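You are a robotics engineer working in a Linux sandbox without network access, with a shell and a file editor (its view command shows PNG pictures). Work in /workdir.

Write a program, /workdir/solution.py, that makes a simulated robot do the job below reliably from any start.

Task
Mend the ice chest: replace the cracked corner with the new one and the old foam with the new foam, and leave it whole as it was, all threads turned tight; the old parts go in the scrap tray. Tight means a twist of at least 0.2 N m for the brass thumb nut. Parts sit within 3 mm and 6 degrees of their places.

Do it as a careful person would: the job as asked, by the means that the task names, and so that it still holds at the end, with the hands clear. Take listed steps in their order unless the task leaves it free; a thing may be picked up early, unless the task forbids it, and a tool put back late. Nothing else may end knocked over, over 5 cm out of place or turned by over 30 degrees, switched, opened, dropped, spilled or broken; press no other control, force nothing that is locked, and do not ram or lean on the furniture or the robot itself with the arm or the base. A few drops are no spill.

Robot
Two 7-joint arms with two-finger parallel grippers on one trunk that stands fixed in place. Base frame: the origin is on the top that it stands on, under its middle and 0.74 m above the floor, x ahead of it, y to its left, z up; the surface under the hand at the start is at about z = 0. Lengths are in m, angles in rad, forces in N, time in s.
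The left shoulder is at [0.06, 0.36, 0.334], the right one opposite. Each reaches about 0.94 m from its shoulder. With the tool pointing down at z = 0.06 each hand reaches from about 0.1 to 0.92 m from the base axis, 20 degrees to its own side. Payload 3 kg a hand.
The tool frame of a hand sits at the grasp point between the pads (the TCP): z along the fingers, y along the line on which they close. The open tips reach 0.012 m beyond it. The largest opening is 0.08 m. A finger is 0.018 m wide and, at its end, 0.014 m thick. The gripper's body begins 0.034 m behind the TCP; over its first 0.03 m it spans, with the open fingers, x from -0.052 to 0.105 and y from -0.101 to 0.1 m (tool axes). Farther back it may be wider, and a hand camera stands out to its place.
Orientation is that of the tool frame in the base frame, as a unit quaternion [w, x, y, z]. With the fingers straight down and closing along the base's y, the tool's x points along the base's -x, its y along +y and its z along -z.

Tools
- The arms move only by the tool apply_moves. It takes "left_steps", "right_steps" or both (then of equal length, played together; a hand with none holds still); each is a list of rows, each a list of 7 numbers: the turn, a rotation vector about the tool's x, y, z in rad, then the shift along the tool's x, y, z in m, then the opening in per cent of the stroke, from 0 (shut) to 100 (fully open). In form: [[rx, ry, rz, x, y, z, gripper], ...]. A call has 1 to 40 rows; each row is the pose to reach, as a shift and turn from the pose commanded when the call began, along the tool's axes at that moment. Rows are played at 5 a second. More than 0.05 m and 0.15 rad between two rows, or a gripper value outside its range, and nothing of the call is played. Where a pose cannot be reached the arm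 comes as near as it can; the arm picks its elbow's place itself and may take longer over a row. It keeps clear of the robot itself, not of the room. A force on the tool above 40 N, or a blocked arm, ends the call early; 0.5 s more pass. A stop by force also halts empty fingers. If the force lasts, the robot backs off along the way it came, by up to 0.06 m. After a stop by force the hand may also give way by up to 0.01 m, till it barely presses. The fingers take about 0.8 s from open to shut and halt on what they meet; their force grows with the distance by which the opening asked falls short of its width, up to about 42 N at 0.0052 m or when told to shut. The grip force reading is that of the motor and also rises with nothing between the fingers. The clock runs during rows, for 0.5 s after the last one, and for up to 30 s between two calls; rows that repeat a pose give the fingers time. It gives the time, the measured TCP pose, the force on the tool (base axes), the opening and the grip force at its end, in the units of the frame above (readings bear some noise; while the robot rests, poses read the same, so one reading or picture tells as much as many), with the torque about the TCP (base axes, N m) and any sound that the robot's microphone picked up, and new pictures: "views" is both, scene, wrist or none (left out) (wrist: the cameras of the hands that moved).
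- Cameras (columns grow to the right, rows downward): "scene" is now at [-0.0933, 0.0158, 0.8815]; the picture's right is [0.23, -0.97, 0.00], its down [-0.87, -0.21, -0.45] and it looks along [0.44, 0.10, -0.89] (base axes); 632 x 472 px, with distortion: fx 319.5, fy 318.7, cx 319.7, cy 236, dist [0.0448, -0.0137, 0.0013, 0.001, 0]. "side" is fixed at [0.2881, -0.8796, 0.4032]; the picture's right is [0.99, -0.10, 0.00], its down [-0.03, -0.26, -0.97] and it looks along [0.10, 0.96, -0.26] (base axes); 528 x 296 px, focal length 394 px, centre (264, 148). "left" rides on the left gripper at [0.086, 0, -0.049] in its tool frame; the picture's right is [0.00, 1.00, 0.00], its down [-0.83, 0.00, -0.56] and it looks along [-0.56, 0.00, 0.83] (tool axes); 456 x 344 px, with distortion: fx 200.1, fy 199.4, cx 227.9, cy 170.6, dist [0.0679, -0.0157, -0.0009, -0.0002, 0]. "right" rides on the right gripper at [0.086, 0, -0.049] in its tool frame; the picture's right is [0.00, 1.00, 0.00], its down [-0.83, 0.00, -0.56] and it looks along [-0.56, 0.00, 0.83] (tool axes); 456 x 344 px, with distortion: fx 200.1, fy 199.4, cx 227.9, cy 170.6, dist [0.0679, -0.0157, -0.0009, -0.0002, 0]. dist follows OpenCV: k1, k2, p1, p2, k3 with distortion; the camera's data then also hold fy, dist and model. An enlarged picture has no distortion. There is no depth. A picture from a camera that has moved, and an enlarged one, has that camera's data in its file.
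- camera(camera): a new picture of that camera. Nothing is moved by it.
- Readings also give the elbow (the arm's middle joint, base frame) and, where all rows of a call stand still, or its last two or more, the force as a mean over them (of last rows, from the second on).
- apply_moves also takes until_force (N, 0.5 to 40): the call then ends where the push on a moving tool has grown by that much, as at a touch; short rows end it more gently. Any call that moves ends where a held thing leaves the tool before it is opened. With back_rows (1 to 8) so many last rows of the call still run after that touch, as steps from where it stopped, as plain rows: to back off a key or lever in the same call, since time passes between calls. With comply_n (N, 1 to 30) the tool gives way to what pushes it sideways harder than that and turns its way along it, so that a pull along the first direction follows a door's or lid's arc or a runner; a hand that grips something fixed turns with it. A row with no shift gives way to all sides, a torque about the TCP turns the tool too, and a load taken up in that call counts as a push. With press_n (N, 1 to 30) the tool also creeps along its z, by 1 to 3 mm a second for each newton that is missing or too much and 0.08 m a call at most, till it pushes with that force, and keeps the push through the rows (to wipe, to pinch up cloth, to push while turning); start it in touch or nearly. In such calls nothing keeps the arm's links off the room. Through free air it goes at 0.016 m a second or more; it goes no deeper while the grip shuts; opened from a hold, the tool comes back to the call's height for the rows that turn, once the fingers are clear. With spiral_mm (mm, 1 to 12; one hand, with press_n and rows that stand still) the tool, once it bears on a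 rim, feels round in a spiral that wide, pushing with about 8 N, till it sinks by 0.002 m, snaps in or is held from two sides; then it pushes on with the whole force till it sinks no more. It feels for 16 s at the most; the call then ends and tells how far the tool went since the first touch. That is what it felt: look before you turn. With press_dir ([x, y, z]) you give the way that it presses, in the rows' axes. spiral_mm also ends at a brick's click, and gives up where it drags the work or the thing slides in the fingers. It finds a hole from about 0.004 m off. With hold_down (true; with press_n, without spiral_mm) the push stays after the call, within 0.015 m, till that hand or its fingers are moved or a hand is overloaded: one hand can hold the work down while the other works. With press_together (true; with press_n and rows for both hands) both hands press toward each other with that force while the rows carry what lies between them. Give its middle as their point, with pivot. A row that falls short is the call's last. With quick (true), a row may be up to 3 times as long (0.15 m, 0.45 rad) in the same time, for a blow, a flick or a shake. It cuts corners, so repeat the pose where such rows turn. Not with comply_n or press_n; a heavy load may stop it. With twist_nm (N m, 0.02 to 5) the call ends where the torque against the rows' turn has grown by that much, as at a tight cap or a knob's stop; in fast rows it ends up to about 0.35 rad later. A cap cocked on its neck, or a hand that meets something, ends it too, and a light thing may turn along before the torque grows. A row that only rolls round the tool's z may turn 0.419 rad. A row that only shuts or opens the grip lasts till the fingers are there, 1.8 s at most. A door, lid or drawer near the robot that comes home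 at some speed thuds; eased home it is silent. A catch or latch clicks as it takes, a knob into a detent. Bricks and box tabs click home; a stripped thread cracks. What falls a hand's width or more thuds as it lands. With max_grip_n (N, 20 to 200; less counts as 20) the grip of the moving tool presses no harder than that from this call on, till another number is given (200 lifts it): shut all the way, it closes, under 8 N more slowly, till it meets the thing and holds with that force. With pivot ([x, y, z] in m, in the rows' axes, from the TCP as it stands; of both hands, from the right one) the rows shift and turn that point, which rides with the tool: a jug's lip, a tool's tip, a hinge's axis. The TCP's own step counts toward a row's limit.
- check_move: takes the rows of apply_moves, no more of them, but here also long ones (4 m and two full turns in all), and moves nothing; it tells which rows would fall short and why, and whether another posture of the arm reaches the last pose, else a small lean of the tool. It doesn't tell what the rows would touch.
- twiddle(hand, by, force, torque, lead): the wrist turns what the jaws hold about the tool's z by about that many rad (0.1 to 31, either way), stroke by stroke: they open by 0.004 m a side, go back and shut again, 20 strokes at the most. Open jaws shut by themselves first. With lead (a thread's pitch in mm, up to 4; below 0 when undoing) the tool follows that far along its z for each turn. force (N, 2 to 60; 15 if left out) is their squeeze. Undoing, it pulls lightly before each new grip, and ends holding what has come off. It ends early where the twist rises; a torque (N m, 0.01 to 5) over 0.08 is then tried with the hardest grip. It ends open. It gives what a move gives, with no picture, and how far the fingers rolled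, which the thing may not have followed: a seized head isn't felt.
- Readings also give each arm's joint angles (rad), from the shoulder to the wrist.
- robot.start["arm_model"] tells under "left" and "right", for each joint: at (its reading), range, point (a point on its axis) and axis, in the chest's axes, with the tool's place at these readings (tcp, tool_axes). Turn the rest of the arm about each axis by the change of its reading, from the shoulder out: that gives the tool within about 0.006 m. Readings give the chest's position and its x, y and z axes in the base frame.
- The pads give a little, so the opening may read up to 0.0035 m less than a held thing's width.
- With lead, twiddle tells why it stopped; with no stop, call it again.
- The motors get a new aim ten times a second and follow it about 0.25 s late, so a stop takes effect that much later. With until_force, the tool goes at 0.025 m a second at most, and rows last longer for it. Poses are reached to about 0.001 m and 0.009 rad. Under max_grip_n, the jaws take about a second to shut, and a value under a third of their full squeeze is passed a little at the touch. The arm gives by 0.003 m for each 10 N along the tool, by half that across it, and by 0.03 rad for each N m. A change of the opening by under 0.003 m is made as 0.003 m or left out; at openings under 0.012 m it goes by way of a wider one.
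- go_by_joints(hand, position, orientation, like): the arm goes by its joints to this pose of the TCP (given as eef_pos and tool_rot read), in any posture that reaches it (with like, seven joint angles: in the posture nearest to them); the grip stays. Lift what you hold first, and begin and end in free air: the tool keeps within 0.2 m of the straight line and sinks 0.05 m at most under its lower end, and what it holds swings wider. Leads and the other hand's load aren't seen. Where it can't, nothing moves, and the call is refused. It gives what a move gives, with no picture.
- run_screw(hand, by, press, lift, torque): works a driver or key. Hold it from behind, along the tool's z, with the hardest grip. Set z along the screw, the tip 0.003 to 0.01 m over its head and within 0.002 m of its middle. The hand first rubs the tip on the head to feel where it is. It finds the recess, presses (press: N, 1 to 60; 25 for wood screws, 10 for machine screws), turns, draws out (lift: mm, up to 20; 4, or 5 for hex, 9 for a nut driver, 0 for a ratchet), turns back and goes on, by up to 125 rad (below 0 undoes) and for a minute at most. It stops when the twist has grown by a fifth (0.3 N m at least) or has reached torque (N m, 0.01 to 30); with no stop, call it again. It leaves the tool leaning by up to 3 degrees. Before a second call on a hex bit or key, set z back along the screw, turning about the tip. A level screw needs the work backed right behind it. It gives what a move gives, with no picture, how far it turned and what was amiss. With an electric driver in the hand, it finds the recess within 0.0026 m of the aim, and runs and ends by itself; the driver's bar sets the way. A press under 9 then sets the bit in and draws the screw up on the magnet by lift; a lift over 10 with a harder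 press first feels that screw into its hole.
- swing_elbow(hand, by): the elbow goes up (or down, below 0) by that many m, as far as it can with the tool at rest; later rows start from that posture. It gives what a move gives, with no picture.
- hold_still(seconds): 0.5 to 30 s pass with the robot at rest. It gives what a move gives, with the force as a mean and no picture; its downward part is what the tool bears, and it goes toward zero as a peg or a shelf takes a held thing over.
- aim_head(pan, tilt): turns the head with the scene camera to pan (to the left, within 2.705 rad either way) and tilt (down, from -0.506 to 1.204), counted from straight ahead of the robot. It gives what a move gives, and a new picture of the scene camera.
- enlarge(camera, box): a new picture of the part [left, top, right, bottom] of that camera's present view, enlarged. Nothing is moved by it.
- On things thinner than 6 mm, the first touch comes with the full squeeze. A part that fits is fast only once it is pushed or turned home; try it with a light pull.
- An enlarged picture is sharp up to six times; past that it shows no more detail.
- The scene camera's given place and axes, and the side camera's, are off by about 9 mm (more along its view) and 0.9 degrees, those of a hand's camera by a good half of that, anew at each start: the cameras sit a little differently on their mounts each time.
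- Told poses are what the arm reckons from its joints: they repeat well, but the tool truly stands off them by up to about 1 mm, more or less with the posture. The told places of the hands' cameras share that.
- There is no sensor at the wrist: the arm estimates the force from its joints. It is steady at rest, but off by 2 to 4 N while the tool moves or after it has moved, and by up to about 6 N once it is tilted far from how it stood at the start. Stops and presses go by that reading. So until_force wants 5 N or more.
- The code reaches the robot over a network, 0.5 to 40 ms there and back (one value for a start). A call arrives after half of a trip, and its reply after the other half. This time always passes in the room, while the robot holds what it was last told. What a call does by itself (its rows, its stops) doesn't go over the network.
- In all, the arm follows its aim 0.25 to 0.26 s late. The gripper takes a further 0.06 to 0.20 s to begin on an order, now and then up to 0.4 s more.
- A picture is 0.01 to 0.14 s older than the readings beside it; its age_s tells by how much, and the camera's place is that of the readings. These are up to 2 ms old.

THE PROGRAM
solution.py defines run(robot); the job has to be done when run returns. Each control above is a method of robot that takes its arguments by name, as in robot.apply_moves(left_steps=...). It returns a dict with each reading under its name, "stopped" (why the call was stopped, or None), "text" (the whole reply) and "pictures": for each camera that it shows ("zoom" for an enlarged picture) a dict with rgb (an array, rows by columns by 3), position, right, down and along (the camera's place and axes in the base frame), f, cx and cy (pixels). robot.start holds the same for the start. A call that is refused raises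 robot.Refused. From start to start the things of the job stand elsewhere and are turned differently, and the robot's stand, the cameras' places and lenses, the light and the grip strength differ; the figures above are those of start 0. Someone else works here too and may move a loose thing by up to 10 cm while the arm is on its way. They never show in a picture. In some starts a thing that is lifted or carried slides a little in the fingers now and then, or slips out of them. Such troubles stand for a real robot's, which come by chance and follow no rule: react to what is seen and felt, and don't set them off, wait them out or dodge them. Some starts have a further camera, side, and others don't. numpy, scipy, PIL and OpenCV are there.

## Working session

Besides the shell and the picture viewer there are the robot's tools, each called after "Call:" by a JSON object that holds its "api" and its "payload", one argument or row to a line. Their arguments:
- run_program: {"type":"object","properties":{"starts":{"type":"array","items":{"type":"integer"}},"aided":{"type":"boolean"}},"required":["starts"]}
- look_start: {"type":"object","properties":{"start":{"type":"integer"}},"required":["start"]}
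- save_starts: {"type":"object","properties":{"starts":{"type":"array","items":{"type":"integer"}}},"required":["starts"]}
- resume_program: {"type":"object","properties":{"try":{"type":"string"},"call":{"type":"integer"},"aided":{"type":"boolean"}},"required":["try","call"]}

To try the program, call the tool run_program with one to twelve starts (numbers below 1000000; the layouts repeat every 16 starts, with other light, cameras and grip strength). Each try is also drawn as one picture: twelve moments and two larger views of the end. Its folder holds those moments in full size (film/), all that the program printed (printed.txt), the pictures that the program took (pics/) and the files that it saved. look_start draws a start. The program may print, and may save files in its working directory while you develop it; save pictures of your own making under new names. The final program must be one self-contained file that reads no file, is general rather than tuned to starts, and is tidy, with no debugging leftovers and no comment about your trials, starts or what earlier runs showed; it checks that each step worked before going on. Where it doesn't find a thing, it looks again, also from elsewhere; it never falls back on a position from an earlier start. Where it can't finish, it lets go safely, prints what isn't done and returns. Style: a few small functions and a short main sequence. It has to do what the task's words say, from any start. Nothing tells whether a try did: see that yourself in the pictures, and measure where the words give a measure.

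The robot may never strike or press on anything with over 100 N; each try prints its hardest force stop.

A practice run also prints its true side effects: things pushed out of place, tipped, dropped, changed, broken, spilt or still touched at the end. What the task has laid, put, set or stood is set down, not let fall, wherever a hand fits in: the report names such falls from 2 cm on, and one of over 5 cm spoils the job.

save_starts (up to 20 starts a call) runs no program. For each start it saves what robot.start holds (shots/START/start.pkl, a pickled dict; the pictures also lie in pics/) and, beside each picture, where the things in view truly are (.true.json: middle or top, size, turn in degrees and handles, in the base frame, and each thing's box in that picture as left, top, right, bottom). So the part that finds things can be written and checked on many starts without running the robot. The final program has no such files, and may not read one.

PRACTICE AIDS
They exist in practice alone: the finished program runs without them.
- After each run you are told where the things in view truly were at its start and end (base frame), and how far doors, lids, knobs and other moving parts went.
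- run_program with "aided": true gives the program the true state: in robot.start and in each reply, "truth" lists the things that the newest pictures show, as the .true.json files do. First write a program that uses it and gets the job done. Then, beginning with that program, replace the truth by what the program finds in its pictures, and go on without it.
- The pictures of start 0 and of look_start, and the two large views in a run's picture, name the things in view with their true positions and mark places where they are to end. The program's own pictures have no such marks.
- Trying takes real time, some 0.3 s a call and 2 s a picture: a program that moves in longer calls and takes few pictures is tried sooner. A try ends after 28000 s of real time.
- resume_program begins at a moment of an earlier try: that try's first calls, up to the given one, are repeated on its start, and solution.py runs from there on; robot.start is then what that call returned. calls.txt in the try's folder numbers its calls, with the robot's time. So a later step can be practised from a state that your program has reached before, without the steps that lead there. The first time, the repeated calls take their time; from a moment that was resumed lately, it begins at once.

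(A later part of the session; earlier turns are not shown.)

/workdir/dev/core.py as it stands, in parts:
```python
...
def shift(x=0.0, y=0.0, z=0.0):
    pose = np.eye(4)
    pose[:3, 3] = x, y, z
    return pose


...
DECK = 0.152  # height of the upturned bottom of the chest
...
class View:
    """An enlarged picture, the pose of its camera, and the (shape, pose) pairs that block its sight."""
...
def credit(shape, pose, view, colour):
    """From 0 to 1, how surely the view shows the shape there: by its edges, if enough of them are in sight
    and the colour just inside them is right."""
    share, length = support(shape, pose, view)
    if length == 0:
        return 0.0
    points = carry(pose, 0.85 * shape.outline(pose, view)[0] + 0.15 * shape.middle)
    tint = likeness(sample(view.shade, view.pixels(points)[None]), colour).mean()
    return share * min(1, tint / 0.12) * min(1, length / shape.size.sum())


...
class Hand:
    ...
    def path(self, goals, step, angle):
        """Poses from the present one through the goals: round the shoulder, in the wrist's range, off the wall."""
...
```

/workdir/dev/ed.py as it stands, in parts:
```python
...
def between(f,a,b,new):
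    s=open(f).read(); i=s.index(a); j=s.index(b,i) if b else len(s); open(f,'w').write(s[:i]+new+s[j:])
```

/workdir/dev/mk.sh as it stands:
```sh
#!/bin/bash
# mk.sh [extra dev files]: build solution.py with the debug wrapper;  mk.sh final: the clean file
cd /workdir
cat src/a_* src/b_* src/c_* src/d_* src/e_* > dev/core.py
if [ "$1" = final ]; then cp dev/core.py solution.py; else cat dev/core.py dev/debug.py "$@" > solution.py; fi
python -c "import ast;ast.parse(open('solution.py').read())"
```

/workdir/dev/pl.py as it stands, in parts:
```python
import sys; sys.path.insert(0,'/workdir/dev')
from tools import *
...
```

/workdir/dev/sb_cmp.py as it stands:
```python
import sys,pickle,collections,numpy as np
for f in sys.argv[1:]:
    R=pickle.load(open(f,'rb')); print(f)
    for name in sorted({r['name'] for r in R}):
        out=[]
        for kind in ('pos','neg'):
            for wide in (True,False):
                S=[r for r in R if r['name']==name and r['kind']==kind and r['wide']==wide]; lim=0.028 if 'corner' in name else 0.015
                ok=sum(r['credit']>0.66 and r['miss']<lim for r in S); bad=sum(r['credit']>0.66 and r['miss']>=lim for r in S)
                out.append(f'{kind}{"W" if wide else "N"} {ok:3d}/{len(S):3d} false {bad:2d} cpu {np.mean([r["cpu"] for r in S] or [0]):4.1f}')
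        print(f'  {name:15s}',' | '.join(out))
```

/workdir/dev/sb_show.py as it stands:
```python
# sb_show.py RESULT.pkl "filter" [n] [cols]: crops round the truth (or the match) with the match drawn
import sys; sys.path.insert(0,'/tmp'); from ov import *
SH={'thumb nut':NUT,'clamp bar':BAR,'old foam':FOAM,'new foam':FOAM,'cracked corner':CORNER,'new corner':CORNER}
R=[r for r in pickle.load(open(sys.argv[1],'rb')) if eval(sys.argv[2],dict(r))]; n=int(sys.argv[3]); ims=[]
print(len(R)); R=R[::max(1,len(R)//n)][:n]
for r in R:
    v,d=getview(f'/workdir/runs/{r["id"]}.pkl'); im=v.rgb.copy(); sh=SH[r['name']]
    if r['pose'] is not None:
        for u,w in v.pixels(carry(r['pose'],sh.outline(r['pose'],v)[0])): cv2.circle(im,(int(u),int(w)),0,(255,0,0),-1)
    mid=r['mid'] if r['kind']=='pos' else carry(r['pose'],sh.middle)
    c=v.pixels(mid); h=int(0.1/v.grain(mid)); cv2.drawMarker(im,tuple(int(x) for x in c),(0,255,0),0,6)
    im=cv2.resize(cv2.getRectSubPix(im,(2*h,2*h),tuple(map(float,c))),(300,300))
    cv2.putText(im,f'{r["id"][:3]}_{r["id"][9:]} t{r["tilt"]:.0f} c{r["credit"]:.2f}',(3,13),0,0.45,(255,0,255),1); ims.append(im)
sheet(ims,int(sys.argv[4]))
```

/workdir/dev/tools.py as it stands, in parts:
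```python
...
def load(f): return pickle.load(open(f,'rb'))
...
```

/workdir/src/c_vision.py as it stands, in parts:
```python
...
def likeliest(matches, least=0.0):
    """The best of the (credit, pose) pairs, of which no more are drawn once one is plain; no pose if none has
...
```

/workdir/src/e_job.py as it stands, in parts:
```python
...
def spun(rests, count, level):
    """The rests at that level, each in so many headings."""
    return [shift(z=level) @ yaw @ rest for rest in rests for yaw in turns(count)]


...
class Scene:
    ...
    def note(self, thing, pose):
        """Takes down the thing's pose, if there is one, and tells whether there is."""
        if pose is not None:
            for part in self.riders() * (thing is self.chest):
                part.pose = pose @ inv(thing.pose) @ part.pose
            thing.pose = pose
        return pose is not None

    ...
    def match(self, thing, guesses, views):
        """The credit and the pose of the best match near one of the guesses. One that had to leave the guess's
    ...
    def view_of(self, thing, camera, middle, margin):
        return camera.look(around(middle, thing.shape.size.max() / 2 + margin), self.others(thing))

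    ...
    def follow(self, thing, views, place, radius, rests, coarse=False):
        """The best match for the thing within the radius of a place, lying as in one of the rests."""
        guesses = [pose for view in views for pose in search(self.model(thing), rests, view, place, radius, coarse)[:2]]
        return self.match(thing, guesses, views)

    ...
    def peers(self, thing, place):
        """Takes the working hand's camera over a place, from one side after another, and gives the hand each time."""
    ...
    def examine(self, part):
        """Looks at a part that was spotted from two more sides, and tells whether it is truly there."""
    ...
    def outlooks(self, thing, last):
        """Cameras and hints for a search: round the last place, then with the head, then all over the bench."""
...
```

```bash
cd /workdir; sleep 200; python dev/sb_cmp.py /tmp/w/r[ae]_n.pkl; python - <<'EOF'
import pickle,numpy as np
R=pickle.load(open('/tmp/w/re_n.pkl','rb'))
print('fine credit where only coarse found:',sorted((r['got'][0]) for r in R if r['kind']=='pos' and r['got'][0]<0.66 and r['credit']>0.66))
print('fine credit of negatives:',sorted(r['got'][0] for r in R if r['kind']=='neg'))
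print('best credit of negatives:',sorted((round(r['credit'],2),r['name'][-4:]) for r in R if r['kind']=='neg')[-14:])
EOF
```

```text
/tmp/w/re_n.pkl
  clamp bar       posW   0/  0 false  0 cpu  0.0 | posN  22/ 30 false  0 cpu  6.0 | negW   0/  0 false  0 cpu  0.0 | negN   0/ 21 false  1 cpu 10.1
  cracked corner  posW   0/  0 false  0 cpu  0.0 | posN   8/  8 false  0 cpu  8.7 | negW   0/  0 false  0 cpu  0.0 | negN   0/ 11 false  0 cpu 12.3
  new corner      posW   0/  0 false  0 cpu  0.0 | posN   7/  7 false  0 cpu 10.9 | negW   0/  0 false  0 cpu  0.0 | negN   0/ 11 false  0 cpu 12.0
  new foam        posW   0/  0 false  0 cpu  0.0 | posN  26/ 26 false  0 cpu  1.3 | negW   0/  0 false  0 cpu  0.0 | negN   0/  8 false  0 cpu  6.0
  old foam        posW   0/  0 false  0 cpu  0.0 | posN  22/ 24 false  0 cpu  2.9 | negW   0/  0 false  0 cpu  0.0 | negN   0/  9 false  0 cpu  8.0
  thumb nut       posW   0/  0 false  0 cpu  0.0 | posN  44/ 47 false  0 cpu  2.1 | negW   0/  0 false  0 cpu  0.0 | negN   0/ 29 false  0 cpu  7.9
fine credit where only coarse found: [np.float64(0.22), np.float64(0.46)]
fine credit of negatives: [0.0, 0.0, 0.0, np.float64(0.0), 0.0, 0.0, 0.0, np.float64(0.0), 0.0, 0.0, 0.0, np.float64(0.0), 0.0, np.float64(0.0), np.float64(0.0), 0.0, np.float64(0.0), 0.0, np.float64(0.0), 0.0, 0.0, np.float64(0.0), np.float64(0.0), np.float64(0.0), np.float64(0.0), 0.0, 0.0, np.float64(0.0), 0.0, 0.0, 0.0, np.float64(0.0), 0.0, 0.0, np.float64(0.0), 0.0, 0.0, 0.0, 0.0, np.float64(0.0), np.float64(0.0), 0.0, np.float64(0.0), np.float64(0.01), np.float64(0.01), np.float64(0.01), np.float64(0.01), np.float64(0.02), np.float64(0.02), np.float64(0.02), np.float64(0.02), np.float64(0.03), np.float64(0.04), np.float64(0.04), np.float64(0.05), np.float64(0.05), np.float64(0.07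), np.float64(0.12), np.float64(0.13), np.float64(0.13), np.float64(0.14), np.float64(0.16), np.float64(0.17), np.float64(0.18), np.float64(0.18), np.float64(0.18), np.float64(0.19), np.float64(0.2), np.float64(0.21), np.float64(0.22), np.float64(0.23), np.float64(0.23), np.float64(0.24), np.float64(0.25), np.float64(0.28), np.float64(0.3), np.float64(0.31), np.float64(0.31), np.float64(0.32), np.float64(0.32), np.float64(0.33), np.float64(0.36), np.float64(0.38), np.float64(0.4), np.float64(0.4), np.float64(0.46), np.float64(0.54), np.float64(0.54), np.float64(0.67)]
best credit of negatives: [(np.float64(0.43), 'rner'), (np.float64(0.46), ' bar'), (np.float64(0.47), ' bar'), (np.float64(0.49), ' bar'), (np.float64(0.5), 'foam'), (np.float64(0.51), ' bar'), (np.float64(0.52), ' bar'), (np.float64(0.53), 'rner'), (np.float64(0.54), ' bar'), (np.float64(0.54), ' nut'), (np.float64(0.55), ' bar'), (np.float64(0.57), ' nut'), (np.float64(0.63), 'rner'), (np.float64(0.67), ' bar')]
```

```bash
cd /workdir; sleep 60; cat /tmp/w/out1.txt | head -8; python dev/sb_show.py /tmp/w/re_n.pkl "(kind=='pos' and credit<0.66) or (kind=='neg' and credit>0.6)" 15 5
```

```text
15
```

View /tmp/a.png

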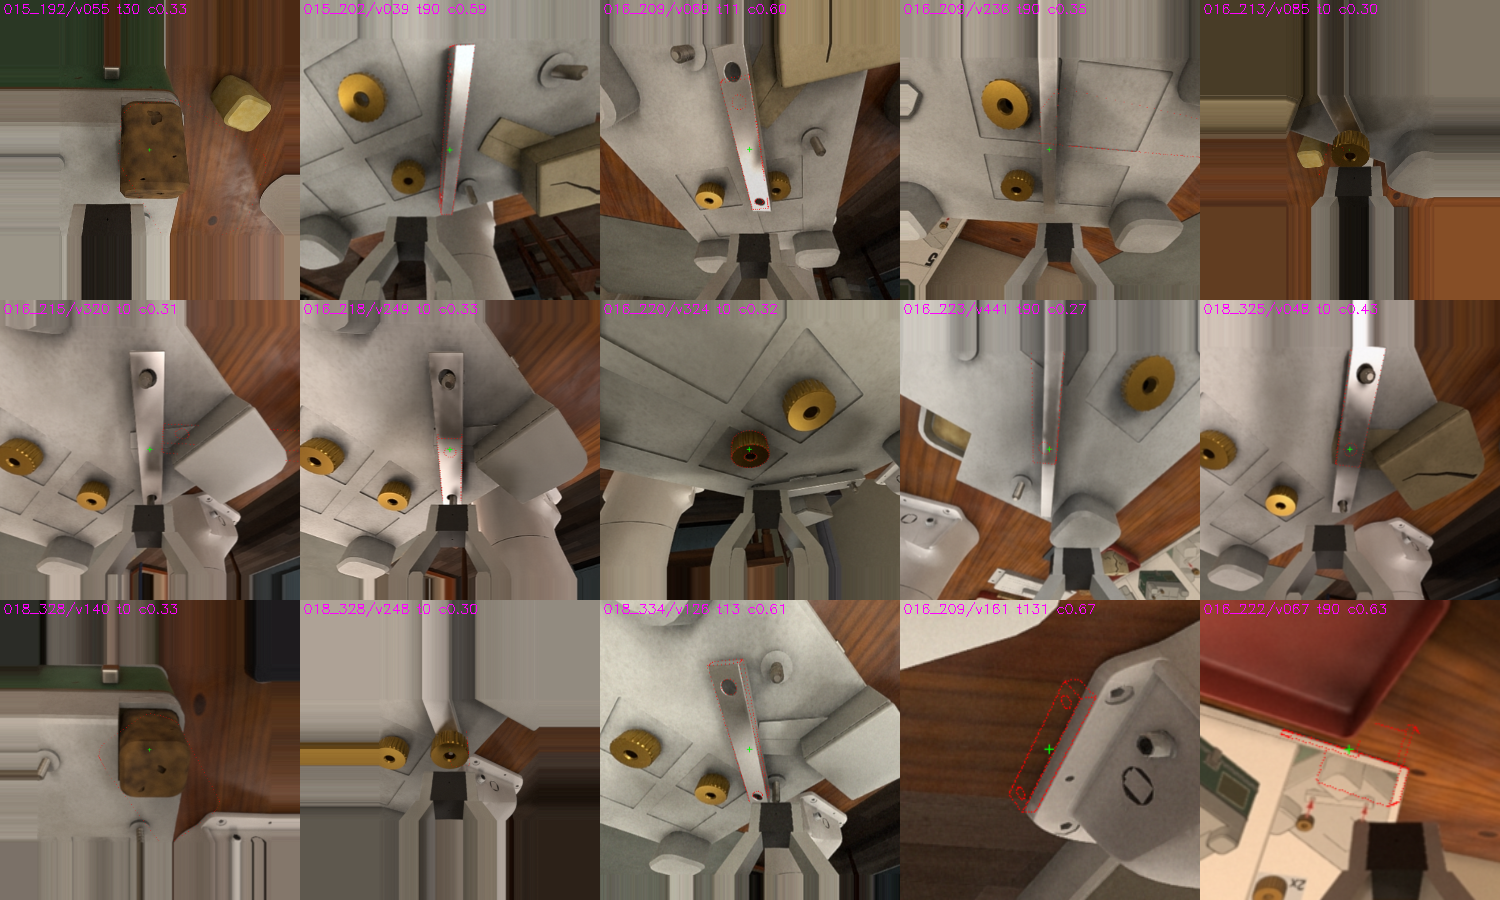

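```bash
cd /workdir; cat /tmp/w/out1.txt | head -7; pkill -f sb_run.py; sleep 1; pkill -f sb_run.py; dev/mk.sh; cat > dev/cr_cmp.py <<'EOF'
# compares stored fits' credits between two cores
import os; os.environ['OMP_NUM_THREADS']='1'
import sys,pickle,glob,importlib.util,collections,numpy as np,cv2
def ld(p,n):
    spec=importlib.util.spec_from_file_location(n,p); m=importlib.util.module_from_spec(spec); spec.loader.exec_module(m); return m
cores=[ld(p,f'c{k}') for k,p in enumerate(sys.argv[1:3])]; R=collections.defaultdict(list)
for f in sorted(glob.glob('/workdir/runs/017_*/v*.pkl')):
    d=pickle.load(open(f,'rb')); cs=[]
    for c in cores:
        v=c.View.__new__(c.View); v.rgb,v.f,v.centre,v.pose,v.told=d['rgb'],d['f'],d['centre'],d['pose'],d['told']
        v.blockers=[(getattr(c,n),p) for n,p in d['blockers'] if n]; v.shade=np.log(cv2.GaussianBlur(v.rgb.astype(np.float32),(0,0),0.8)+25)
        cs.append(c.credit(getattr(c,d['shape'],c.CHEST),d['fit'],v,d['colour']))
    R[d['shape'],str(d['colour'])].append((*cs,f))
for k,L in R.items():
    a=np.array([l[:2] for l in L]); good=a[:,0]>0.5
    print(k,good.sum(),'old',np.quantile(a[good,0],[0,.05,.5]).round(2),'new',np.quantile(a[good,1],[0,.05,.5]).round(2),[ (l[2][-22:-4],round(float(l[0]),2),round(float(l[1]),2)) for l in L if l[0]>0.5 and l[1]<l[0]-0.04 and l[1]<0.75][:4])
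EOF
python dev/cr_cmp.py /tmp/w/core_a.py dev/core.py
```

```text
('WHOLE', '(190, 180, 165)') 390 old [0.5  0.57 0.7 ] new [0.43 0.53 0.69] [('/017_start300/v016', 0.6, 0.52), ('/017_start300/v028', 0.6, 0.48), ('/017_start300/v045', 0.88, 0.73), ('/017_start301/v025', 0.79, 0.68)]
('TRAY', '(122, 52, 43)') 48 old [0.5  0.51 0.74] new [0.48 0.5  0.74] [('/017_start310/v039', 0.69, 0.65)]
('STAND', '(52, 52, 48)') 25 old [0.51 0.51 0.68] new [0.52 0.52 0.7 ] []
('FOAM', '(220, 190, 105)') 52 old [0.57 0.86 0.95] new [0.52 0.78 0.96] [('/017_start305/v015', 0.57, 0.52), ('/017_start306/v053', 0.8, 0.7), ('/017_start307/v060', 0.84, 0.72)]
('CORNER', '(205, 195, 180)') 80 old [0.51 0.61 0.88] new [0.32 0.56 0.87] [('/017_start300/v048', 0.86, 0.64), ('/017_start301/v058', 0.61, 0.46), ('/017_start301/v059', 0.51, 0.34), ('/017_start304/v054', 0.91, 0.74)]
('NUT', '[(150, 110, 40), (225, 205, 110)]') 335 old [0.54 0.85 0.94] new [0.52 0.85 0.94] []
('BAR', '(170, 160, 150)') 78 old [0.73 0.85 0.91] new [0.72 0.85 0.92] []
('CORNER', '(165, 145, 100)') 67 old [0.63 0.83 0.9 ] new [0.48 0.75 0.89] [('/017_start301/v039', 0.89, 0.71), ('/017_start305/v042', 0.87, 0.74), ('/017_start308/v042', 0.91, 0.75), ('/017_start310/v040', 0.63, 0.48)]
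('FOAM', '(110, 80, 45)') 37 old [0.86 0.86 0.93] new [0.72 0.81 0.94] [('/017_start300/v039', 0.9, 0.72)]
```

```bash
cd /workdir; python - <<'EOF'
import sys; sys.path.insert(0,'/workdir/dev'); from ed import *
sub(C,'min(1, length / shape.size.sum())','min(1, 1.3 * length / shape.size.sum())')
EOF
dev/mk.sh; python dev/cr_cmp.py /tmp/w/core_a.py dev/core.py; cp dev/core.py /tmp/w/core_f.py; timeout 420 python dev/sb_run.py /tmp/w/core_f.py /tmp/w/rf_b.pkl "'bar' in name and (kind=='neg' or span>0.25 and k%2==0)"; python dev/sb_cmp.py /tmp/w/rf_b.pkl
```

```text
('WHOLE', '(190, 180, 165)') 390 old [0.5  0.57 0.7 ] new [0.5  0.56 0.69] []
('TRAY', '(122, 52, 43)') 48 old [0.5  0.51 0.74] new [0.5  0.62 0.75] []
('STAND', '(52, 52, 48)') 25 old [0.51 0.51 0.68] new [0.52 0.52 0.7 ] []
('FOAM', '(220, 190, 105)') 52 old [0.57 0.86 0.95] new [0.59 0.88 0.97] []
('CORNER', '(205, 195, 180)') 80 old [0.51 0.61 0.88] new [0.42 0.58 0.88] [('/017_start301/v059', 0.51, 0.45), ('/017_start310/v014', 0.53, 0.42), ('/017_start310/v015', 0.61, 0.57)]
('NUT', '[(150, 110, 40), (225, 205, 110)]') 335 old [0.54 0.85 0.94] new [0.52 0.85 0.94] []
('BAR', '(170, 160, 150)') 78 old [0.73 0.85 0.91] new [0.72 0.85 0.92] []
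('CORNER', '(165, 145, 100)') 67 old [0.63 0.83 0.9 ] new [0.62 0.83 0.91] []
('FOAM', '(110, 80, 45)') 37 old [0.86 0.86 0.93] new [0.87 0.89 0.94] []Traceback (most recent call last):
  File "/workdir/dev/sb_cmp.py", line 3, in <module>
    R=pickle.load(open(f,'rb')); print(f)
                  ~~~~^^^^^^^^
FileNotFoundError: [Errno 2] No such file or directory: '/tmp/w/rf_b.pkl'
```

```bash
cd /workdir; pkill -f sb_run.py; cat > /tmp/w/e45.py <<'EOF'
import sys; sys.path.insert(0,'/workdir/dev'); from ed import *
between(E,'    def examine(self','    def outlooks(self','''    def examine(self, part):
        """Looks at a part that was spotted from two more sides, and tells whether it is truly there."""
        rough, middle, level = part.pose, part.middle, DECK * (part.middle[2] > 0.12)
        views = [self.view_of(part, hand, middle, 0.025) for hand in itertools.islice(self.peers(part, middle), 2)]
        alike = [shift(-middle[0], -middle[1], up) @ rough for up in (-0.008, 0, 0.008)]

        def matches():
            yield self.match(part, [rough], views)
            yield self.follow(part, views, middle, 0.025, alike, coarse=True)
            yield self.follow(part, views, middle, 0.025, spun(part.rests, 47, level))
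            yield self.follow(part, views, middle, 0.025, spun(part.tumbles, 23, level), coarse=True)

        part.pose = None
        return bool(views) and self.note(part, likeliest(matches(), 0.6)[1])

''')
EOF
python /tmp/w/e45.py; dev/mk.sh dev/x_drops.py; cat dev/x_drops.py; awk 'length>120{print FILENAME": "FNR}' src/*.py; cd dev; timeout 300 python pl.py 3 2>&1 | tail -5
```

```text
_armed = [None]; _rng = [None]; _drops = collections.Counter(); DROPS_PER_STEP = 2
_low_way = low_way
def low_way(scene, hand, part, goal):
    if _t[0] < 2000 and _drops[_step[0]] < DROPS_PER_STEP and _rng[0].random() < 0.6: _armed[0] = part
    return _low_way(scene, hand, part, goal)
_go = Hand.go
def go(self, *goals, **k):
    part, _armed[0] = _armed[0], None
    if part is None or near(self.pose, goals[-1], 0.05): return _go(self, *goals, **k)
    _drops[_step[0]] += 1; rng = _rng[0]
    poses = self.path(goals, 0.04, 0.11) + [goals[-1]] * 2
    n = min(len(poses) - 2, 17); at = int(rng.integers(1, min(5, n) + 1) if rng.random() < 0.6 else rng.integers(1, n + 1))
    rows = self.rows(poses[:at + 2]); key = self.side + '_steps'
    for row in rows[key][at:]: row[6] = min(0.08, (0.05 if part.soft else self.width + 0.008)) / 0.0008
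    self.read(self.robot.apply_moves(**rows)); self.jaws(0); self.jaws(0)
    P(f'DROP {part.name} step {_step[0]} row {at}/{len(poses)} at {fmt(poses[at] @ DOWN)} width {self.width}')
    return False
Hand.go = go
def dev_run(robot):
    _rng[0] = np.random.default_rng(int(abs(robot.start['pictures']['scene']['rgb'][::7, ::7].sum())))
    scene = Scene(robot); scene.survey()
    for words, action, part, where in steps(scene):
        if _t[0] > 2400: break
        try:
            if words.startswith('tighten'):
                _step[0] += 1; start_nut(scene, part, where)
            else: action(scene, part, where)
            P('STEP OK', words)
        except (Trouble, robot.Refused) as trouble:
            P('STEP FAILED', words, trouble); print('failed:', words, '|', trouble); withdraw(scene)
            if part.pose is None: part.pose = shift(0.3, -0.9)
            break
    withdraw(scene)
 3 | nut R0/0 | nut R0/0 | bar R0/0 |rner R0/0 |foam R0/0 |foam R15/15 |rner R0/0 | bar R0/0 | nut R0/0 | nut R0/0 2s
```

Call:
{"api": "run_program", "payload": {
  "starts": [348,349,350,351,352,353,354,355,356,357,358,359],
  "aided": true
}}

```text
start 348: the program ran to its end; ended at 5237 s after 1873 calls; force stops 0; side effects: corner foam old was dropped, not set down; picture: runs/019_start348/film.png
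truly, at the start (base frame, m): ice chest middle [0.286, 0.2, 0.089], turned -124.0 degrees; new corner middle [0.224, -0.117, 0.016], turned -9.0 degrees; new foam middle [0.123, -0.018, 0.028], turned 12.0 degrees; clamp bar middle [0.222, 0.152, 0.16], turned -79.0 degrees; brass thumb nut middle [0.213, 0.195, 0.17], turned -124.0 degrees; brass thumb nut middle [0.231, 0.109, 0.17], turned -124.0 degrees; cracked corner middle [0.192, 0.146, 0.152], turned -124.0 degrees; corner scrap top [0.452, -0.143, 0.004], turned -96.0 degrees; chest leaflet middle [0.649, -0.13, 0.133], turned -89.0 degrees; scrap tray middle [0.452, -0.143, 0.015], turned -96.0 degrees
truly, at the end (base frame, m): ice chest middle [0.283, 0.107, 0.089], turned -126.0 degrees; new corner middle [0.224, -0.117, 0.016], turned -9.0 degrees; new foam middle [0.123, -0.018, 0.028], turned 12.0 degrees; clamp bar middle [0.313, 0.141, 0.157], turned -36.0 degrees; brass thumb nut middle [0.307, 0.082, 0.158], turned 73.0 degrees; brass thumb nut middle [0.259, 0.116, 0.158], turned -144.0 degrees; cracked corner middle [0.464, -0.109, 0.02], turned 178.0 degrees; old foam middle [0.607, 0.106, 0.021], turned 52.0 degrees; corner scrap top [0.452, -0.143, 0.004], turned -96.0 degrees
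failed: scrap the old foam | the old foam cannot be found

start 349: the program ran to its end; ended at 1109 s after 416 calls; force stops 0; side effects: none; picture: runs/019_start349/film.png
truly, at the start (base frame, m): ice chest middle [0.346, 0.132, 0.089], turned -47.0 degrees; new corner middle [0.255, -0.241, 0.016], turned 178.0 degrees; new foam middle [0.135, -0.125, 0.028], turned 129.0 degrees; clamp bar middle [0.378, 0.059, 0.16], turned -2.0 degrees; brass thumb nut middle [0.334, 0.061, 0.17], turned -47.0 degrees; brass thumb nut middle [0.422, 0.058, 0.17], turned -47.0 degrees; cracked corner middle [0.377, 0.029, 0.152], turned -47.0 degrees; corner scrap top [0.444, -0.216, 0.004], turned -91.0 degrees; chest leaflet middle [0.642, -0.28, 0.133], turned -88.0 degrees; scrap tray middle [0.444, -0.216, 0.015], turned -91.0 degrees
truly, at the end (base frame, m): ice chest middle [0.344, 0.127, 0.089], turned -48.0 degrees; new corner middle [0.374, 0.022, 0.152], turned -49.0 degrees; new foam middle [0.372, 0.003, 0.144], turned 131.0 degrees; clamp bar middle [0.375, 0.053, 0.16], turned -3.0 degrees; brass thumb nut middle [0.33, 0.056, 0.176], turned -116.0 degrees; brass thumb nut middle [0.418, 0.051, 0.176], turned 90.0 degrees; cracked corner middle [0.457, -0.168, 0.02], turned -136.0 degrees; old foam middle [0.45, -0.254, 0.024], turned 160.0 degrees; corner scrap top [0.444, -0.216, 0.004], turned -91.0 degrees

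start 350: the program ran to its end; ended at 2604 s after 1153 calls; force stops 0; side effects: none; picture: runs/019_start350/film.png
truly, at the start (base frame, m): ice chest middle [0.318, 0.167, 0.089], turned -103.0 degrees; new corner middle [0.138, -0.044, 0.016], turned -5.0 degrees; new foam middle [0.304, -0.079, 0.028], turned -113.0 degrees; clamp bar middle [0.275, 0.1, 0.16], turned -58.0 degrees; brass thumb nut middle [0.252, 0.138, 0.17], turned -103.0 degrees; brass thumb nut middle [0.298, 0.063, 0.17], turned -103.0 degrees; cracked corner middle [0.249, 0.084, 0.152], turned -103.0 degrees; corner scrap top [0.443, -0.215, 0.004], turned -88.0 degrees; chest leaflet middle [0.644, -0.242, 0.133], turned -89.0 degrees; scrap tray middle [0.443, -0.215, 0.015], turned -88.0 degrees
truly, at the end (base frame, m): ice chest middle [0.314, 0.158, 0.089], turned -104.0 degrees; new corner middle [0.244, 0.075, 0.152], turned -105.0 degrees; new foam middle [0.228, 0.065, 0.144], turned -104.0 degrees; clamp bar middle [0.27, 0.092, 0.16], turned -60.0 degrees; brass thumb nut middle [0.247, 0.129, 0.176], turned 6.0 degrees; brass thumb nut middle [0.346, 0.143, 0.158], turned -119.0 degrees; cracked corner middle [0.45, -0.161, 0.02], turned -87.0 degrees; old foam middle [0.448, -0.252, 0.024], turned 160.0 degrees; corner scrap top [0.443, -0.215, 0.004], turned -88.0 degrees

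start 351: the program ran to its end; ended at 2084 s after 812 calls; force stops 0; side effects: none; picture: runs/019_start351/film.png
truly, at the start (base frame, m): ice chest middle [0.154, 0.1, 0.089], turned -89.0 degrees; new corner middle [0.365, -0.047, 0.016], turned 168.0 degrees; new foam middle [0.12, -0.137, 0.028], turned -151.0 degrees; clamp bar middle [0.128, 0.025, 0.16], turned -44.0 degrees; brass thumb nut middle [0.097, 0.056, 0.17], turned -89.0 degrees; brass thumb nut middle [0.16, -0.006, 0.17], turned -89.0 degrees; cracked corner middle [0.107, 0.003, 0.152], turned -89.0 degrees; corner scrap top [0.445, -0.278, 0.004], turned -98.0 degrees; chest leaflet middle [0.644, -0.224, 0.133], turned -89.0 degrees; scrap tray middle [0.445, -0.278, 0.015], turned -98.0 degrees
truly, at the end (base frame, m): ice chest middle [0.153, 0.098, 0.089], turned -89.0 degrees; new corner middle [0.105, 0.002, 0.152], turned -88.0 degrees; new foam middle [0.093, -0.012, 0.144], turned 2.0 degrees; clamp bar middle [0.127, 0.023, 0.16], turned -44.0 degrees; brass thumb nut middle [0.095, 0.054, 0.176], turned -48.0 degrees; brass thumb nut middle [0.158, -0.008, 0.176], turned -84.0 degrees; cracked corner middle [0.44, -0.323, 0.043], turned 37.0 degrees; old foam middle [0.453, -0.233, 0.024], turned -53.0 degrees; corner scrap top [0.445, -0.278, 0.004], turned -98.0 degrees

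start 352: the program ran to its end; ended at 1661 s after 575 calls; force stops 0; side effects: none; picture: runs/019_start352/film.png
truly, at the start (base frame, m): ice chest middle [0.406, 0.22, 0.089], turned -95.0 degrees; new corner middle [0.127, -0.001, 0.016], turned -6.0 degrees; new foam middle [0.22, 0.151, 0.028], turned -117.0 degrees; clamp bar middle [0.373, 0.148, 0.16], turned -50.0 degrees; brass thumb nut middle [0.344, 0.182, 0.17], turned -95.0 degrees; brass thumb nut middle [0.401, 0.114, 0.17], turned -95.0 degrees; cracked corner middle [0.35, 0.128, 0.152], turned -95.0 degrees; corner scrap top [0.45, -0.116, 0.004], turned -86.0 degrees; chest leaflet middle [0.642, -0.175, 0.133], turned -88.0 degrees; scrap tray middle [0.45, -0.116, 0.015], turned -86.0 degrees
truly, at the end (base frame, m): ice chest middle [0.407, 0.219, 0.089], turned -94.0 degrees; new corner middle [0.352, 0.127, 0.152], turned -94.0 degrees; new foam middle [0.338, 0.115, 0.144], turned -4.0 degrees; clamp bar middle [0.376, 0.146, 0.16], turned -49.0 degrees; brass thumb nut middle [0.346, 0.18, 0.176], turned 81.0 degrees; brass thumb nut middle [0.404, 0.113, 0.176], turned -25.0 degrees; cracked corner middle [0.448, -0.07, 0.029], turned 94.0 degrees; old foam middle [0.453, -0.161, 0.032], turned -86.0 degrees; corner scrap top [0.45, -0.116, 0.004], turned -86.0 degrees

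start 353: the program ran to its end; ended at 1541 s after 707 calls; force stops 0; side effects: none; picture: runs/019_start353/film.png
truly, at the start (base frame, m): ice chest middle [0.218, 0.125, 0.089], turned -59.0 degrees; new corner middle [0.18, -0.26, 0.016], turned 101.0 degrees; new foam middle [0.42, 0.169, 0.028], turned 121.0 degrees; clamp bar middle [0.233, 0.047, 0.16], turned -14.0 degrees; brass thumb nut middle [0.191, 0.058, 0.17], turned -59.0 degrees; brass thumb nut middle [0.276, 0.036, 0.17], turned -59.0 degrees; cracked corner middle [0.226, 0.017, 0.152], turned -59.0 degrees; corner scrap top [0.443, -0.232, 0.004], turned -87.0 degrees; chest leaflet middle [0.637, -0.188, 0.133], turned -90.0 degrees
truly, at the end (base frame, m): ice chest middle [0.215, 0.125, 0.089], turned -60.0 degrees; new corner middle [0.22, 0.017, 0.152], turned -61.0 degrees; new foam middle [0.215, -0.001, 0.144], turned 30.0 degrees; clamp bar middle [0.228, 0.047, 0.16], turned 165.0 degrees; brass thumb nut middle [0.187, 0.058, 0.176], turned -43.0 degrees; brass thumb nut middle [0.272, 0.035, 0.176], turned -3.0 degrees; cracked corner middle [0.453, -0.187, 0.02], turned -131.0 degrees; old foam middle [0.44, -0.277, 0.032], turned -177.0 degrees; corner scrap top [0.443, -0.232, 0.004], turned -87.0 degrees

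start 354: the program ran to its end; ended at 2386 s after 939 calls; force stops 1, the hardest at 40 N; side effects: none; picture: runs/019_start354/film.png
truly, at the start (base frame, m): ice chest middle [0.314, 0.116, 0.089], turned -29.0 degrees; new corner middle [0.343, -0.177, 0.039], turned -90.0 degrees; new foam middle [0.214, -0.098, 0.028], turned 112.0 degrees; clamp bar middle [0.367, 0.056, 0.16], turned 16.0 degrees; brass thumb nut middle [0.325, 0.044, 0.17], turned -29.0 degrees; brass thumb nut middle [0.41, 0.068, 0.17], turned -29.0 degrees; cracked corner middle [0.376, 0.027, 0.152], turned -29.0 degrees; corner scrap top [0.46, -0.22, 0.004], turned -90.0 degrees; chest leaflet middle [0.641, -0.24, 0.133], turned -92.0 degrees; scrap tray middle [0.46, -0.22, 0.015], turned -90.0 degrees
truly, at the end (base frame, m): ice chest middle [0.313, 0.108, 0.089], turned -30.0 degrees; new corner middle [0.373, 0.018, 0.152], turned -30.0 degrees; new foam middle [0.379, -0.001, 0.144], turned 60.0 degrees; clamp bar middle [0.365, 0.047, 0.16], turned -164.0 degrees; brass thumb nut middle [0.322, 0.036, 0.176], turned -45.0 degrees; brass thumb nut middle [0.407, 0.059, 0.176], turned -44.0 degrees; cracked corner middle [0.474, -0.186, 0.02], turned -134.0 degrees; old foam middle [0.462, -0.269, 0.032], turned -45.0 degrees; corner scrap top [0.46, -0.22, 0.004], turned -90.0 degrees

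start 355: the program ran to its end; ended at 2457 s after 928 calls; force stops 0; side effects: none; picture: runs/019_start355/film.png
truly, at the start (base frame, m): ice chest middle [0.313, 0.158, 0.089], turned -71.0 degrees; new corner middle [0.343, -0.177, 0.039], turned -90.0 degrees; new foam middle [0.192, -0.136, 0.028], turned -38.0 degrees; clamp bar middle [0.312, 0.079, 0.16], turned -26.0 degrees; brass thumb nut middle [0.272, 0.098, 0.17], turned -71.0 degrees; brass thumb nut middle [0.351, 0.059, 0.17], turned -71.0 degrees; cracked corner middle [0.298, 0.052, 0.152], turned -71.0 degrees; corner scrap top [0.467, -0.256, 0.004], turned -90.0 degrees; chest leaflet middle [0.642, -0.24, 0.133], turned -90.0 degrees; scrap tray middle [0.467, -0.256, 0.015], turned -90.0 degrees
truly, at the end (base frame, m): ice chest middle [0.312, 0.149, 0.089], turned -73.0 degrees; new corner middle [0.294, 0.042, 0.152], turned -73.0 degrees; new foam middle [0.285, 0.025, 0.144], turned -163.0 degrees; clamp bar middle [0.309, 0.07, 0.16], turned -28.0 degrees; brass thumb nut middle [0.289, 0.135, 0.158], turned -18.0 degrees; brass thumb nut middle [0.347, 0.154, 0.158], turned -143.0 degrees; cracked corner middle [0.467, -0.207, 0.029], turned 135.0 degrees; old foam middle [0.467, -0.301, 0.024], turned -40.0 degrees; corner scrap top [0.467, -0.256, 0.004], turned -90.0 degrees

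start 356: the program ran to its end; ended at 1557 s after 571 calls; force stops 0; side effects: none; picture: runs/019_start356/film.png
truly, at the start (base frame, m): ice chest middle [0.279, 0.24, 0.089], turned -98.0 degrees; new corner middle [0.195, -0.016, 0.016], turned -69.0 degrees; new foam middle [0.222, -0.167, 0.028], turned -20.0 degrees; clamp bar middle [0.243, 0.17, 0.16], turned -53.0 degrees; brass thumb nut middle [0.216, 0.205, 0.17], turned -98.0 degrees; brass thumb nut middle [0.269, 0.135, 0.17], turned -98.0 degrees; cracked corner middle [0.218, 0.151, 0.152], turned -98.0 degrees; corner scrap top [0.459, -0.142, 0.004], turned -89.0 degrees; chest leaflet middle [0.639, -0.096, 0.133], turned -90.0 degrees; scrap tray middle [0.459, -0.142, 0.015], turned -89.0 degrees
truly, at the end (base frame, m): ice chest middle [0.277, 0.232, 0.089], turned -97.0 degrees; new corner middle [0.215, 0.142, 0.152], turned -97.0 degrees; new foam middle [0.201, 0.13, 0.144], turned -7.0 degrees; clamp bar middle [0.242, 0.161, 0.16], turned -52.0 degrees; brass thumb nut middle [0.214, 0.196, 0.176], turned 75.0 degrees; brass thumb nut middle [0.268, 0.126, 0.176], turned 71.0 degrees; cracked corner middle [0.472, -0.096, 0.02], turned -133.0 degrees; old foam middle [0.463, -0.189, 0.032], turned -133.0 degrees; corner scrap top [0.459, -0.142, 0.004], turned -89.0 degrees

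start 357: the program ran to its end; ended at 1437 s after 504 calls; force stops 1, the hardest at 40 N; side effects: none; picture: runs/019_start357/film.png
truly, at the start (base frame, m): ice chest middle [0.367, 0.17, 0.089], turned -115.0 degrees; new corner middle [0.343, -0.077, 0.039], turned -90.0 degrees; new foam middle [0.251, -0.096, 0.028], turned -170.0 degrees; clamp bar middle [0.311, 0.114, 0.16], turned -70.0 degrees; brass thumb nut middle [0.296, 0.155, 0.17], turned -115.0 degrees; brass thumb nut middle [0.326, 0.072, 0.17], turned -115.0 degrees; cracked corner middle [0.283, 0.103, 0.152], turned -115.0 degrees; corner scrap top [0.46, -0.12, 0.004], turned -90.0 degrees; chest leaflet middle [0.647, -0.079, 0.133], turned -90.0 degrees
truly, at the end (base frame, m): ice chest middle [0.361, 0.164, 0.089], turned -115.0 degrees; new corner middle [0.277, 0.097, 0.152], turned -115.0 degrees; new foam middle [0.259, 0.09, 0.144], turned 155.0 degrees; clamp bar middle [0.306, 0.107, 0.16], turned -70.0 degrees; brass thumb nut middle [0.291, 0.148, 0.176], turned 23.0 degrees; brass thumb nut middle [0.321, 0.066, 0.176], turned -160.0 degrees; cracked corner middle [0.465, -0.083, 0.02], turned -177.0 degrees; old foam middle [0.459, -0.166, 0.032], turned 179.0 degrees; corner scrap top [0.46, -0.12, 0.004], turned -90.0 degrees

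start 358: the program ran to its end; ended at 2112 s after 935 calls; force stops 0; side effects: none; picture: runs/019_start358/film.png
truly, at the start (base frame, m): ice chest middle [0.321, 0.177, 0.089], turned -45.0 degrees; new corner middle [0.343, -0.177, 0.039], turned -90.0 degrees; new foam middle [0.212, -0.152, 0.028], turned 0.0 degrees; clamp bar middle [0.356, 0.105, 0.16], turned 0.0 degrees; brass thumb nut middle [0.312, 0.105, 0.17], turned -45.0 degrees; brass thumb nut middle [0.4, 0.106, 0.17], turned -45.0 degrees; cracked corner middle [0.356, 0.075, 0.152], turned -45.0 degrees; corner scrap top [0.464, -0.215, 0.004], turned -92.0 degrees; chest leaflet middle [0.648, -0.234, 0.133], turned -89.0 degrees; scrap tray middle [0.464, -0.215, 0.015], turned -92.0 degrees
truly, at the end (base frame, m): ice chest middle [0.32, 0.172, 0.089], turned -46.0 degrees; new corner middle [0.352, 0.068, 0.152], turned -46.0 degrees; new foam middle [0.352, 0.05, 0.144], turned 44.0 degrees; clamp bar middle [0.353, 0.099, 0.16], turned -1.0 degrees; brass thumb nut middle [0.309, 0.1, 0.176], turned 99.0 degrees; brass thumb nut middle [0.397, 0.099, 0.176], turned 97.0 degrees; cracked corner middle [0.474, -0.169, 0.02], turned -137.0 degrees; old foam middle [0.464, -0.259, 0.032], turned -137.0 degrees; corner scrap top [0.464, -0.215, 0.004], turned -92.0 degrees

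start 359: the program ran to its end; ended at 2208 s after 955 calls; force stops 2, the hardest at 41 N; side effects: none; picture: runs/019_start359/film.png
truly, at the start (base frame, m): ice chest middle [0.335, 0.203, 0.089], turned -105.0 degrees; new corner middle [0.119, -0.073, 0.016], turned 41.0 degrees; new foam middle [0.292, -0.02, 0.028], turned 92.0 degrees; clamp bar middle [0.29, 0.137, 0.16], turned -60.0 degrees; brass thumb nut middle [0.268, 0.175, 0.17], turned -105.0 degrees; brass thumb nut middle [0.312, 0.099, 0.17], turned -105.0 degrees; cracked corner middle [0.264, 0.122, 0.152], turned -105.0 degrees; corner scrap top [0.451, -0.193, 0.004], turned -92.0 degrees; chest leaflet middle [0.642, -0.152, 0.133], turned -89.0 degrees; scrap tray middle [0.451, -0.193, 0.015], turned -92.0 degrees
truly, at the end (base frame, m): ice chest middle [0.371, 0.238, 0.089], turned -95.0 degrees; new corner middle [0.313, 0.145, 0.152], turned -94.0 degrees; new foam middle [0.3, 0.133, 0.144], turned -94.0 degrees; clamp bar middle [0.338, 0.165, 0.16], turned -50.0 degrees; brass thumb nut middle [0.31, 0.199, 0.176], turned 91.0 degrees; brass thumb nut middle [0.367, 0.132, 0.176], turned -78.0 degrees; cracked corner middle [0.466, -0.147, 0.02], turned -136.0 degrees; old foam middle [0.451, -0.238, 0.032], turned -137.0 degrees; corner scrap top [0.451, -0.193, 0.004], turned -92.0 degrees
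```

```bash
cd /workdir; cp -r src /tmp/src_v43; grep -c DROP runs/019_*/log.txt | tr '\n' ' '; python dev/eps.py runs/019_* 2>&1 | cut -c1-170 | awk 'NR<=110'
```

```text
runs/019_start348/log.txt:7 runs/019_start349/log.txt:4 runs/019_start350/log.txt:9 runs/019_start351/log.txt:6 runs/019_start352/log.txt:10 runs/019_start353/log.txt:10 runs/019_start354/log.txt:3 runs/019_start355/log.txt:12 runs/019_start356/log.txt:6 runs/019_start357/log.txt:7 runs/019_start358/log.txt:12 runs/019_start359/log.txt:6 == runs/019_start348
Traceback (most recent call last):
  File "/workdir/dev/eps.py", line 4, in <module>
    print('==',run); L=open(f'/workdir/runs/{run}/log.txt').read().split('\n'); o=''; want=None
                       ~~~~^^^^^^^^^^^^^^^^^^^^^^^^^^^^^^^^
FileNotFoundError: [Errno 2] No such file or directory: '/workdir/runs/runs/019_start348/log.txt'
```

```bash
cd /workdir; for r in runs/019_*; do echo -n "$r $(stat -c %y $r/v001.jpg | cut -c12-19) $(ls $r/v*.jpg | wc -l) views; "; done; echo; grep -v "check \|   v[0-9]" runs/019_start348/log.txt | awk -F'[][]' '$2>500' | grep -n "DROP\|====\|put ->\|truth old foam\|take ->\|examine\|slide_chest -> asked \[ *-*[1-9]\|FAILED\|STOP\|spot -> True" | cut -c1-200 | tail -40
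```

```text
runs/019_start348 01:00:53 958 views; runs/019_start349 01:00:53 117 views; runs/019_start350 01:01:24 375 views; runs/019_start351 01:01:14 281 views; runs/019_start352 01:01:26 198 views; runs/019_start353 01:00:54 201 views; runs/019_start354 01:01:27 317 views; runs/019_start355 01:01:54 309 views; runs/019_start356 01:01:42 195 views; runs/019_start357 01:01:53 202 views; runs/019_start358 01:01:51 299 views; runs/019_start359 01:00:51 270 views; 
270:[3151.5] take -> False width 0.0527 at (-430.0,-533.8,449.7) y-115.4 l0.2 cpu403
275:[3214.1] spot -> True old foam right (337.6,-296.9,24.2) y88.7 l94.6 cpu45
276:[3266.1] examine -> False old foam None cpu27
277:[3296.6] spot -> True old foam right (391.5,234.1,184.5) y6.4 l96.4 cpu45
278:[3347.6] examine -> False old foam None cpu28
282:[3508.0] spot -> True old foam right (269.7,244.1,173.9) y83.5 l75.1 cpu46
283:[3559.5] examine -> False old foam None cpu19
284:[3593.1] take -> False width 0.0529 at (-429.2,-535.1,449.9) y-115.2 l0.2 cpu344
288:[3607.9] take -> False width 0.0529 at (171.5,62.9,239.0) y56.0 l22.2 
292:[3635.0] take -> False width 0.0529 at (165.3,44.3,235.4) y-35.4 l8.4 
297:[3661.6] take -> False width 0.0529 at (164.0,75.0,244.1) y53.8 l26.9 
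303:[3772.6] spot -> True old foam left (139.4,99.5,182.1) y55.1 l95.4 cpu31
304:[3811.2] examine -> False old foam None cpu18
305:[3842.9] take -> False width 0.0527 at (-429.5,534.4,450.3) y115.5 l0.0 cpu113
309:[3858.1] take -> False width 0.0529 at (171.4,62.8,239.4) y55.8 l24.6 
313:[3890.0] spot -> True old foam left (145.8,73.3,179.3) y-100.9 l78.8 cpu32
314:[3931.1] examine -> False old foam None cpu19
315:[3951.1] spot -> True old foam left (492.8,31.5,32.0) y45.0 l87.3 cpu35
316:[3995.6] examine -> False old foam None cpu19
317:[4017.8] spot -> True old foam left (132.6,63.3,190.3) y147.2 l94.7 cpu35
318:[4060.7] examine -> False old foam None cpu19
319:[4092.8] spot -> True old foam head (257.8,-476.8,34.1) y-124.3 l98.1 cpu32
320:[4141.2] examine -> False old foam None cpu21
322:[4204.1] spot -> True old foam left (264.3,-458.4,38.5) y-68.6 l93.5 cpu38
323:[4249.8] examine -> False old foam None cpu21
324:[4273.6] spot -> True old foam left (-14.9,-104.0,8.7) y-137.5 l82.6 cpu40
325:[4322.1] examine -> False old foam None cpu21
328:[4438.2] spot -> True old foam left (375.3,-261.6,33.4) y107.6 l100.4 cpu39
329:[4486.8] examine -> False old foam None cpu21
330:[4509.9] spot -> True old foam left (301.0,-464.9,26.5) y39.3 l92.2 cpu40
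331:[4559.1] examine -> False old foam None cpu21
332:[4581.2] spot -> True old foam left (323.5,-465.9,33.5) y-39.9 l87.0 cpu45
333:[4632.0] examine -> False old foam None cpu25
338:[4856.5] spot -> True old foam left (402.6,-469.3,22.8) y-66.2 l76.6 cpu44
339:[4908.9] examine -> False old foam None cpu22
340:[4934.0] spot -> True old foam left (412.1,-242.5,24.9) y51.6 l46.2 cpu41
341:[4984.2] examine -> False old foam None cpu22
344:[5103.1] spot -> True old foam left (341.1,-468.8,24.3) y43.1 l86.8 cpu42
345:[5154.1] examine -> False old foam None cpu23
347:[5184.0] STEP FAILED scrap the old foam the old foam cannot be found
```

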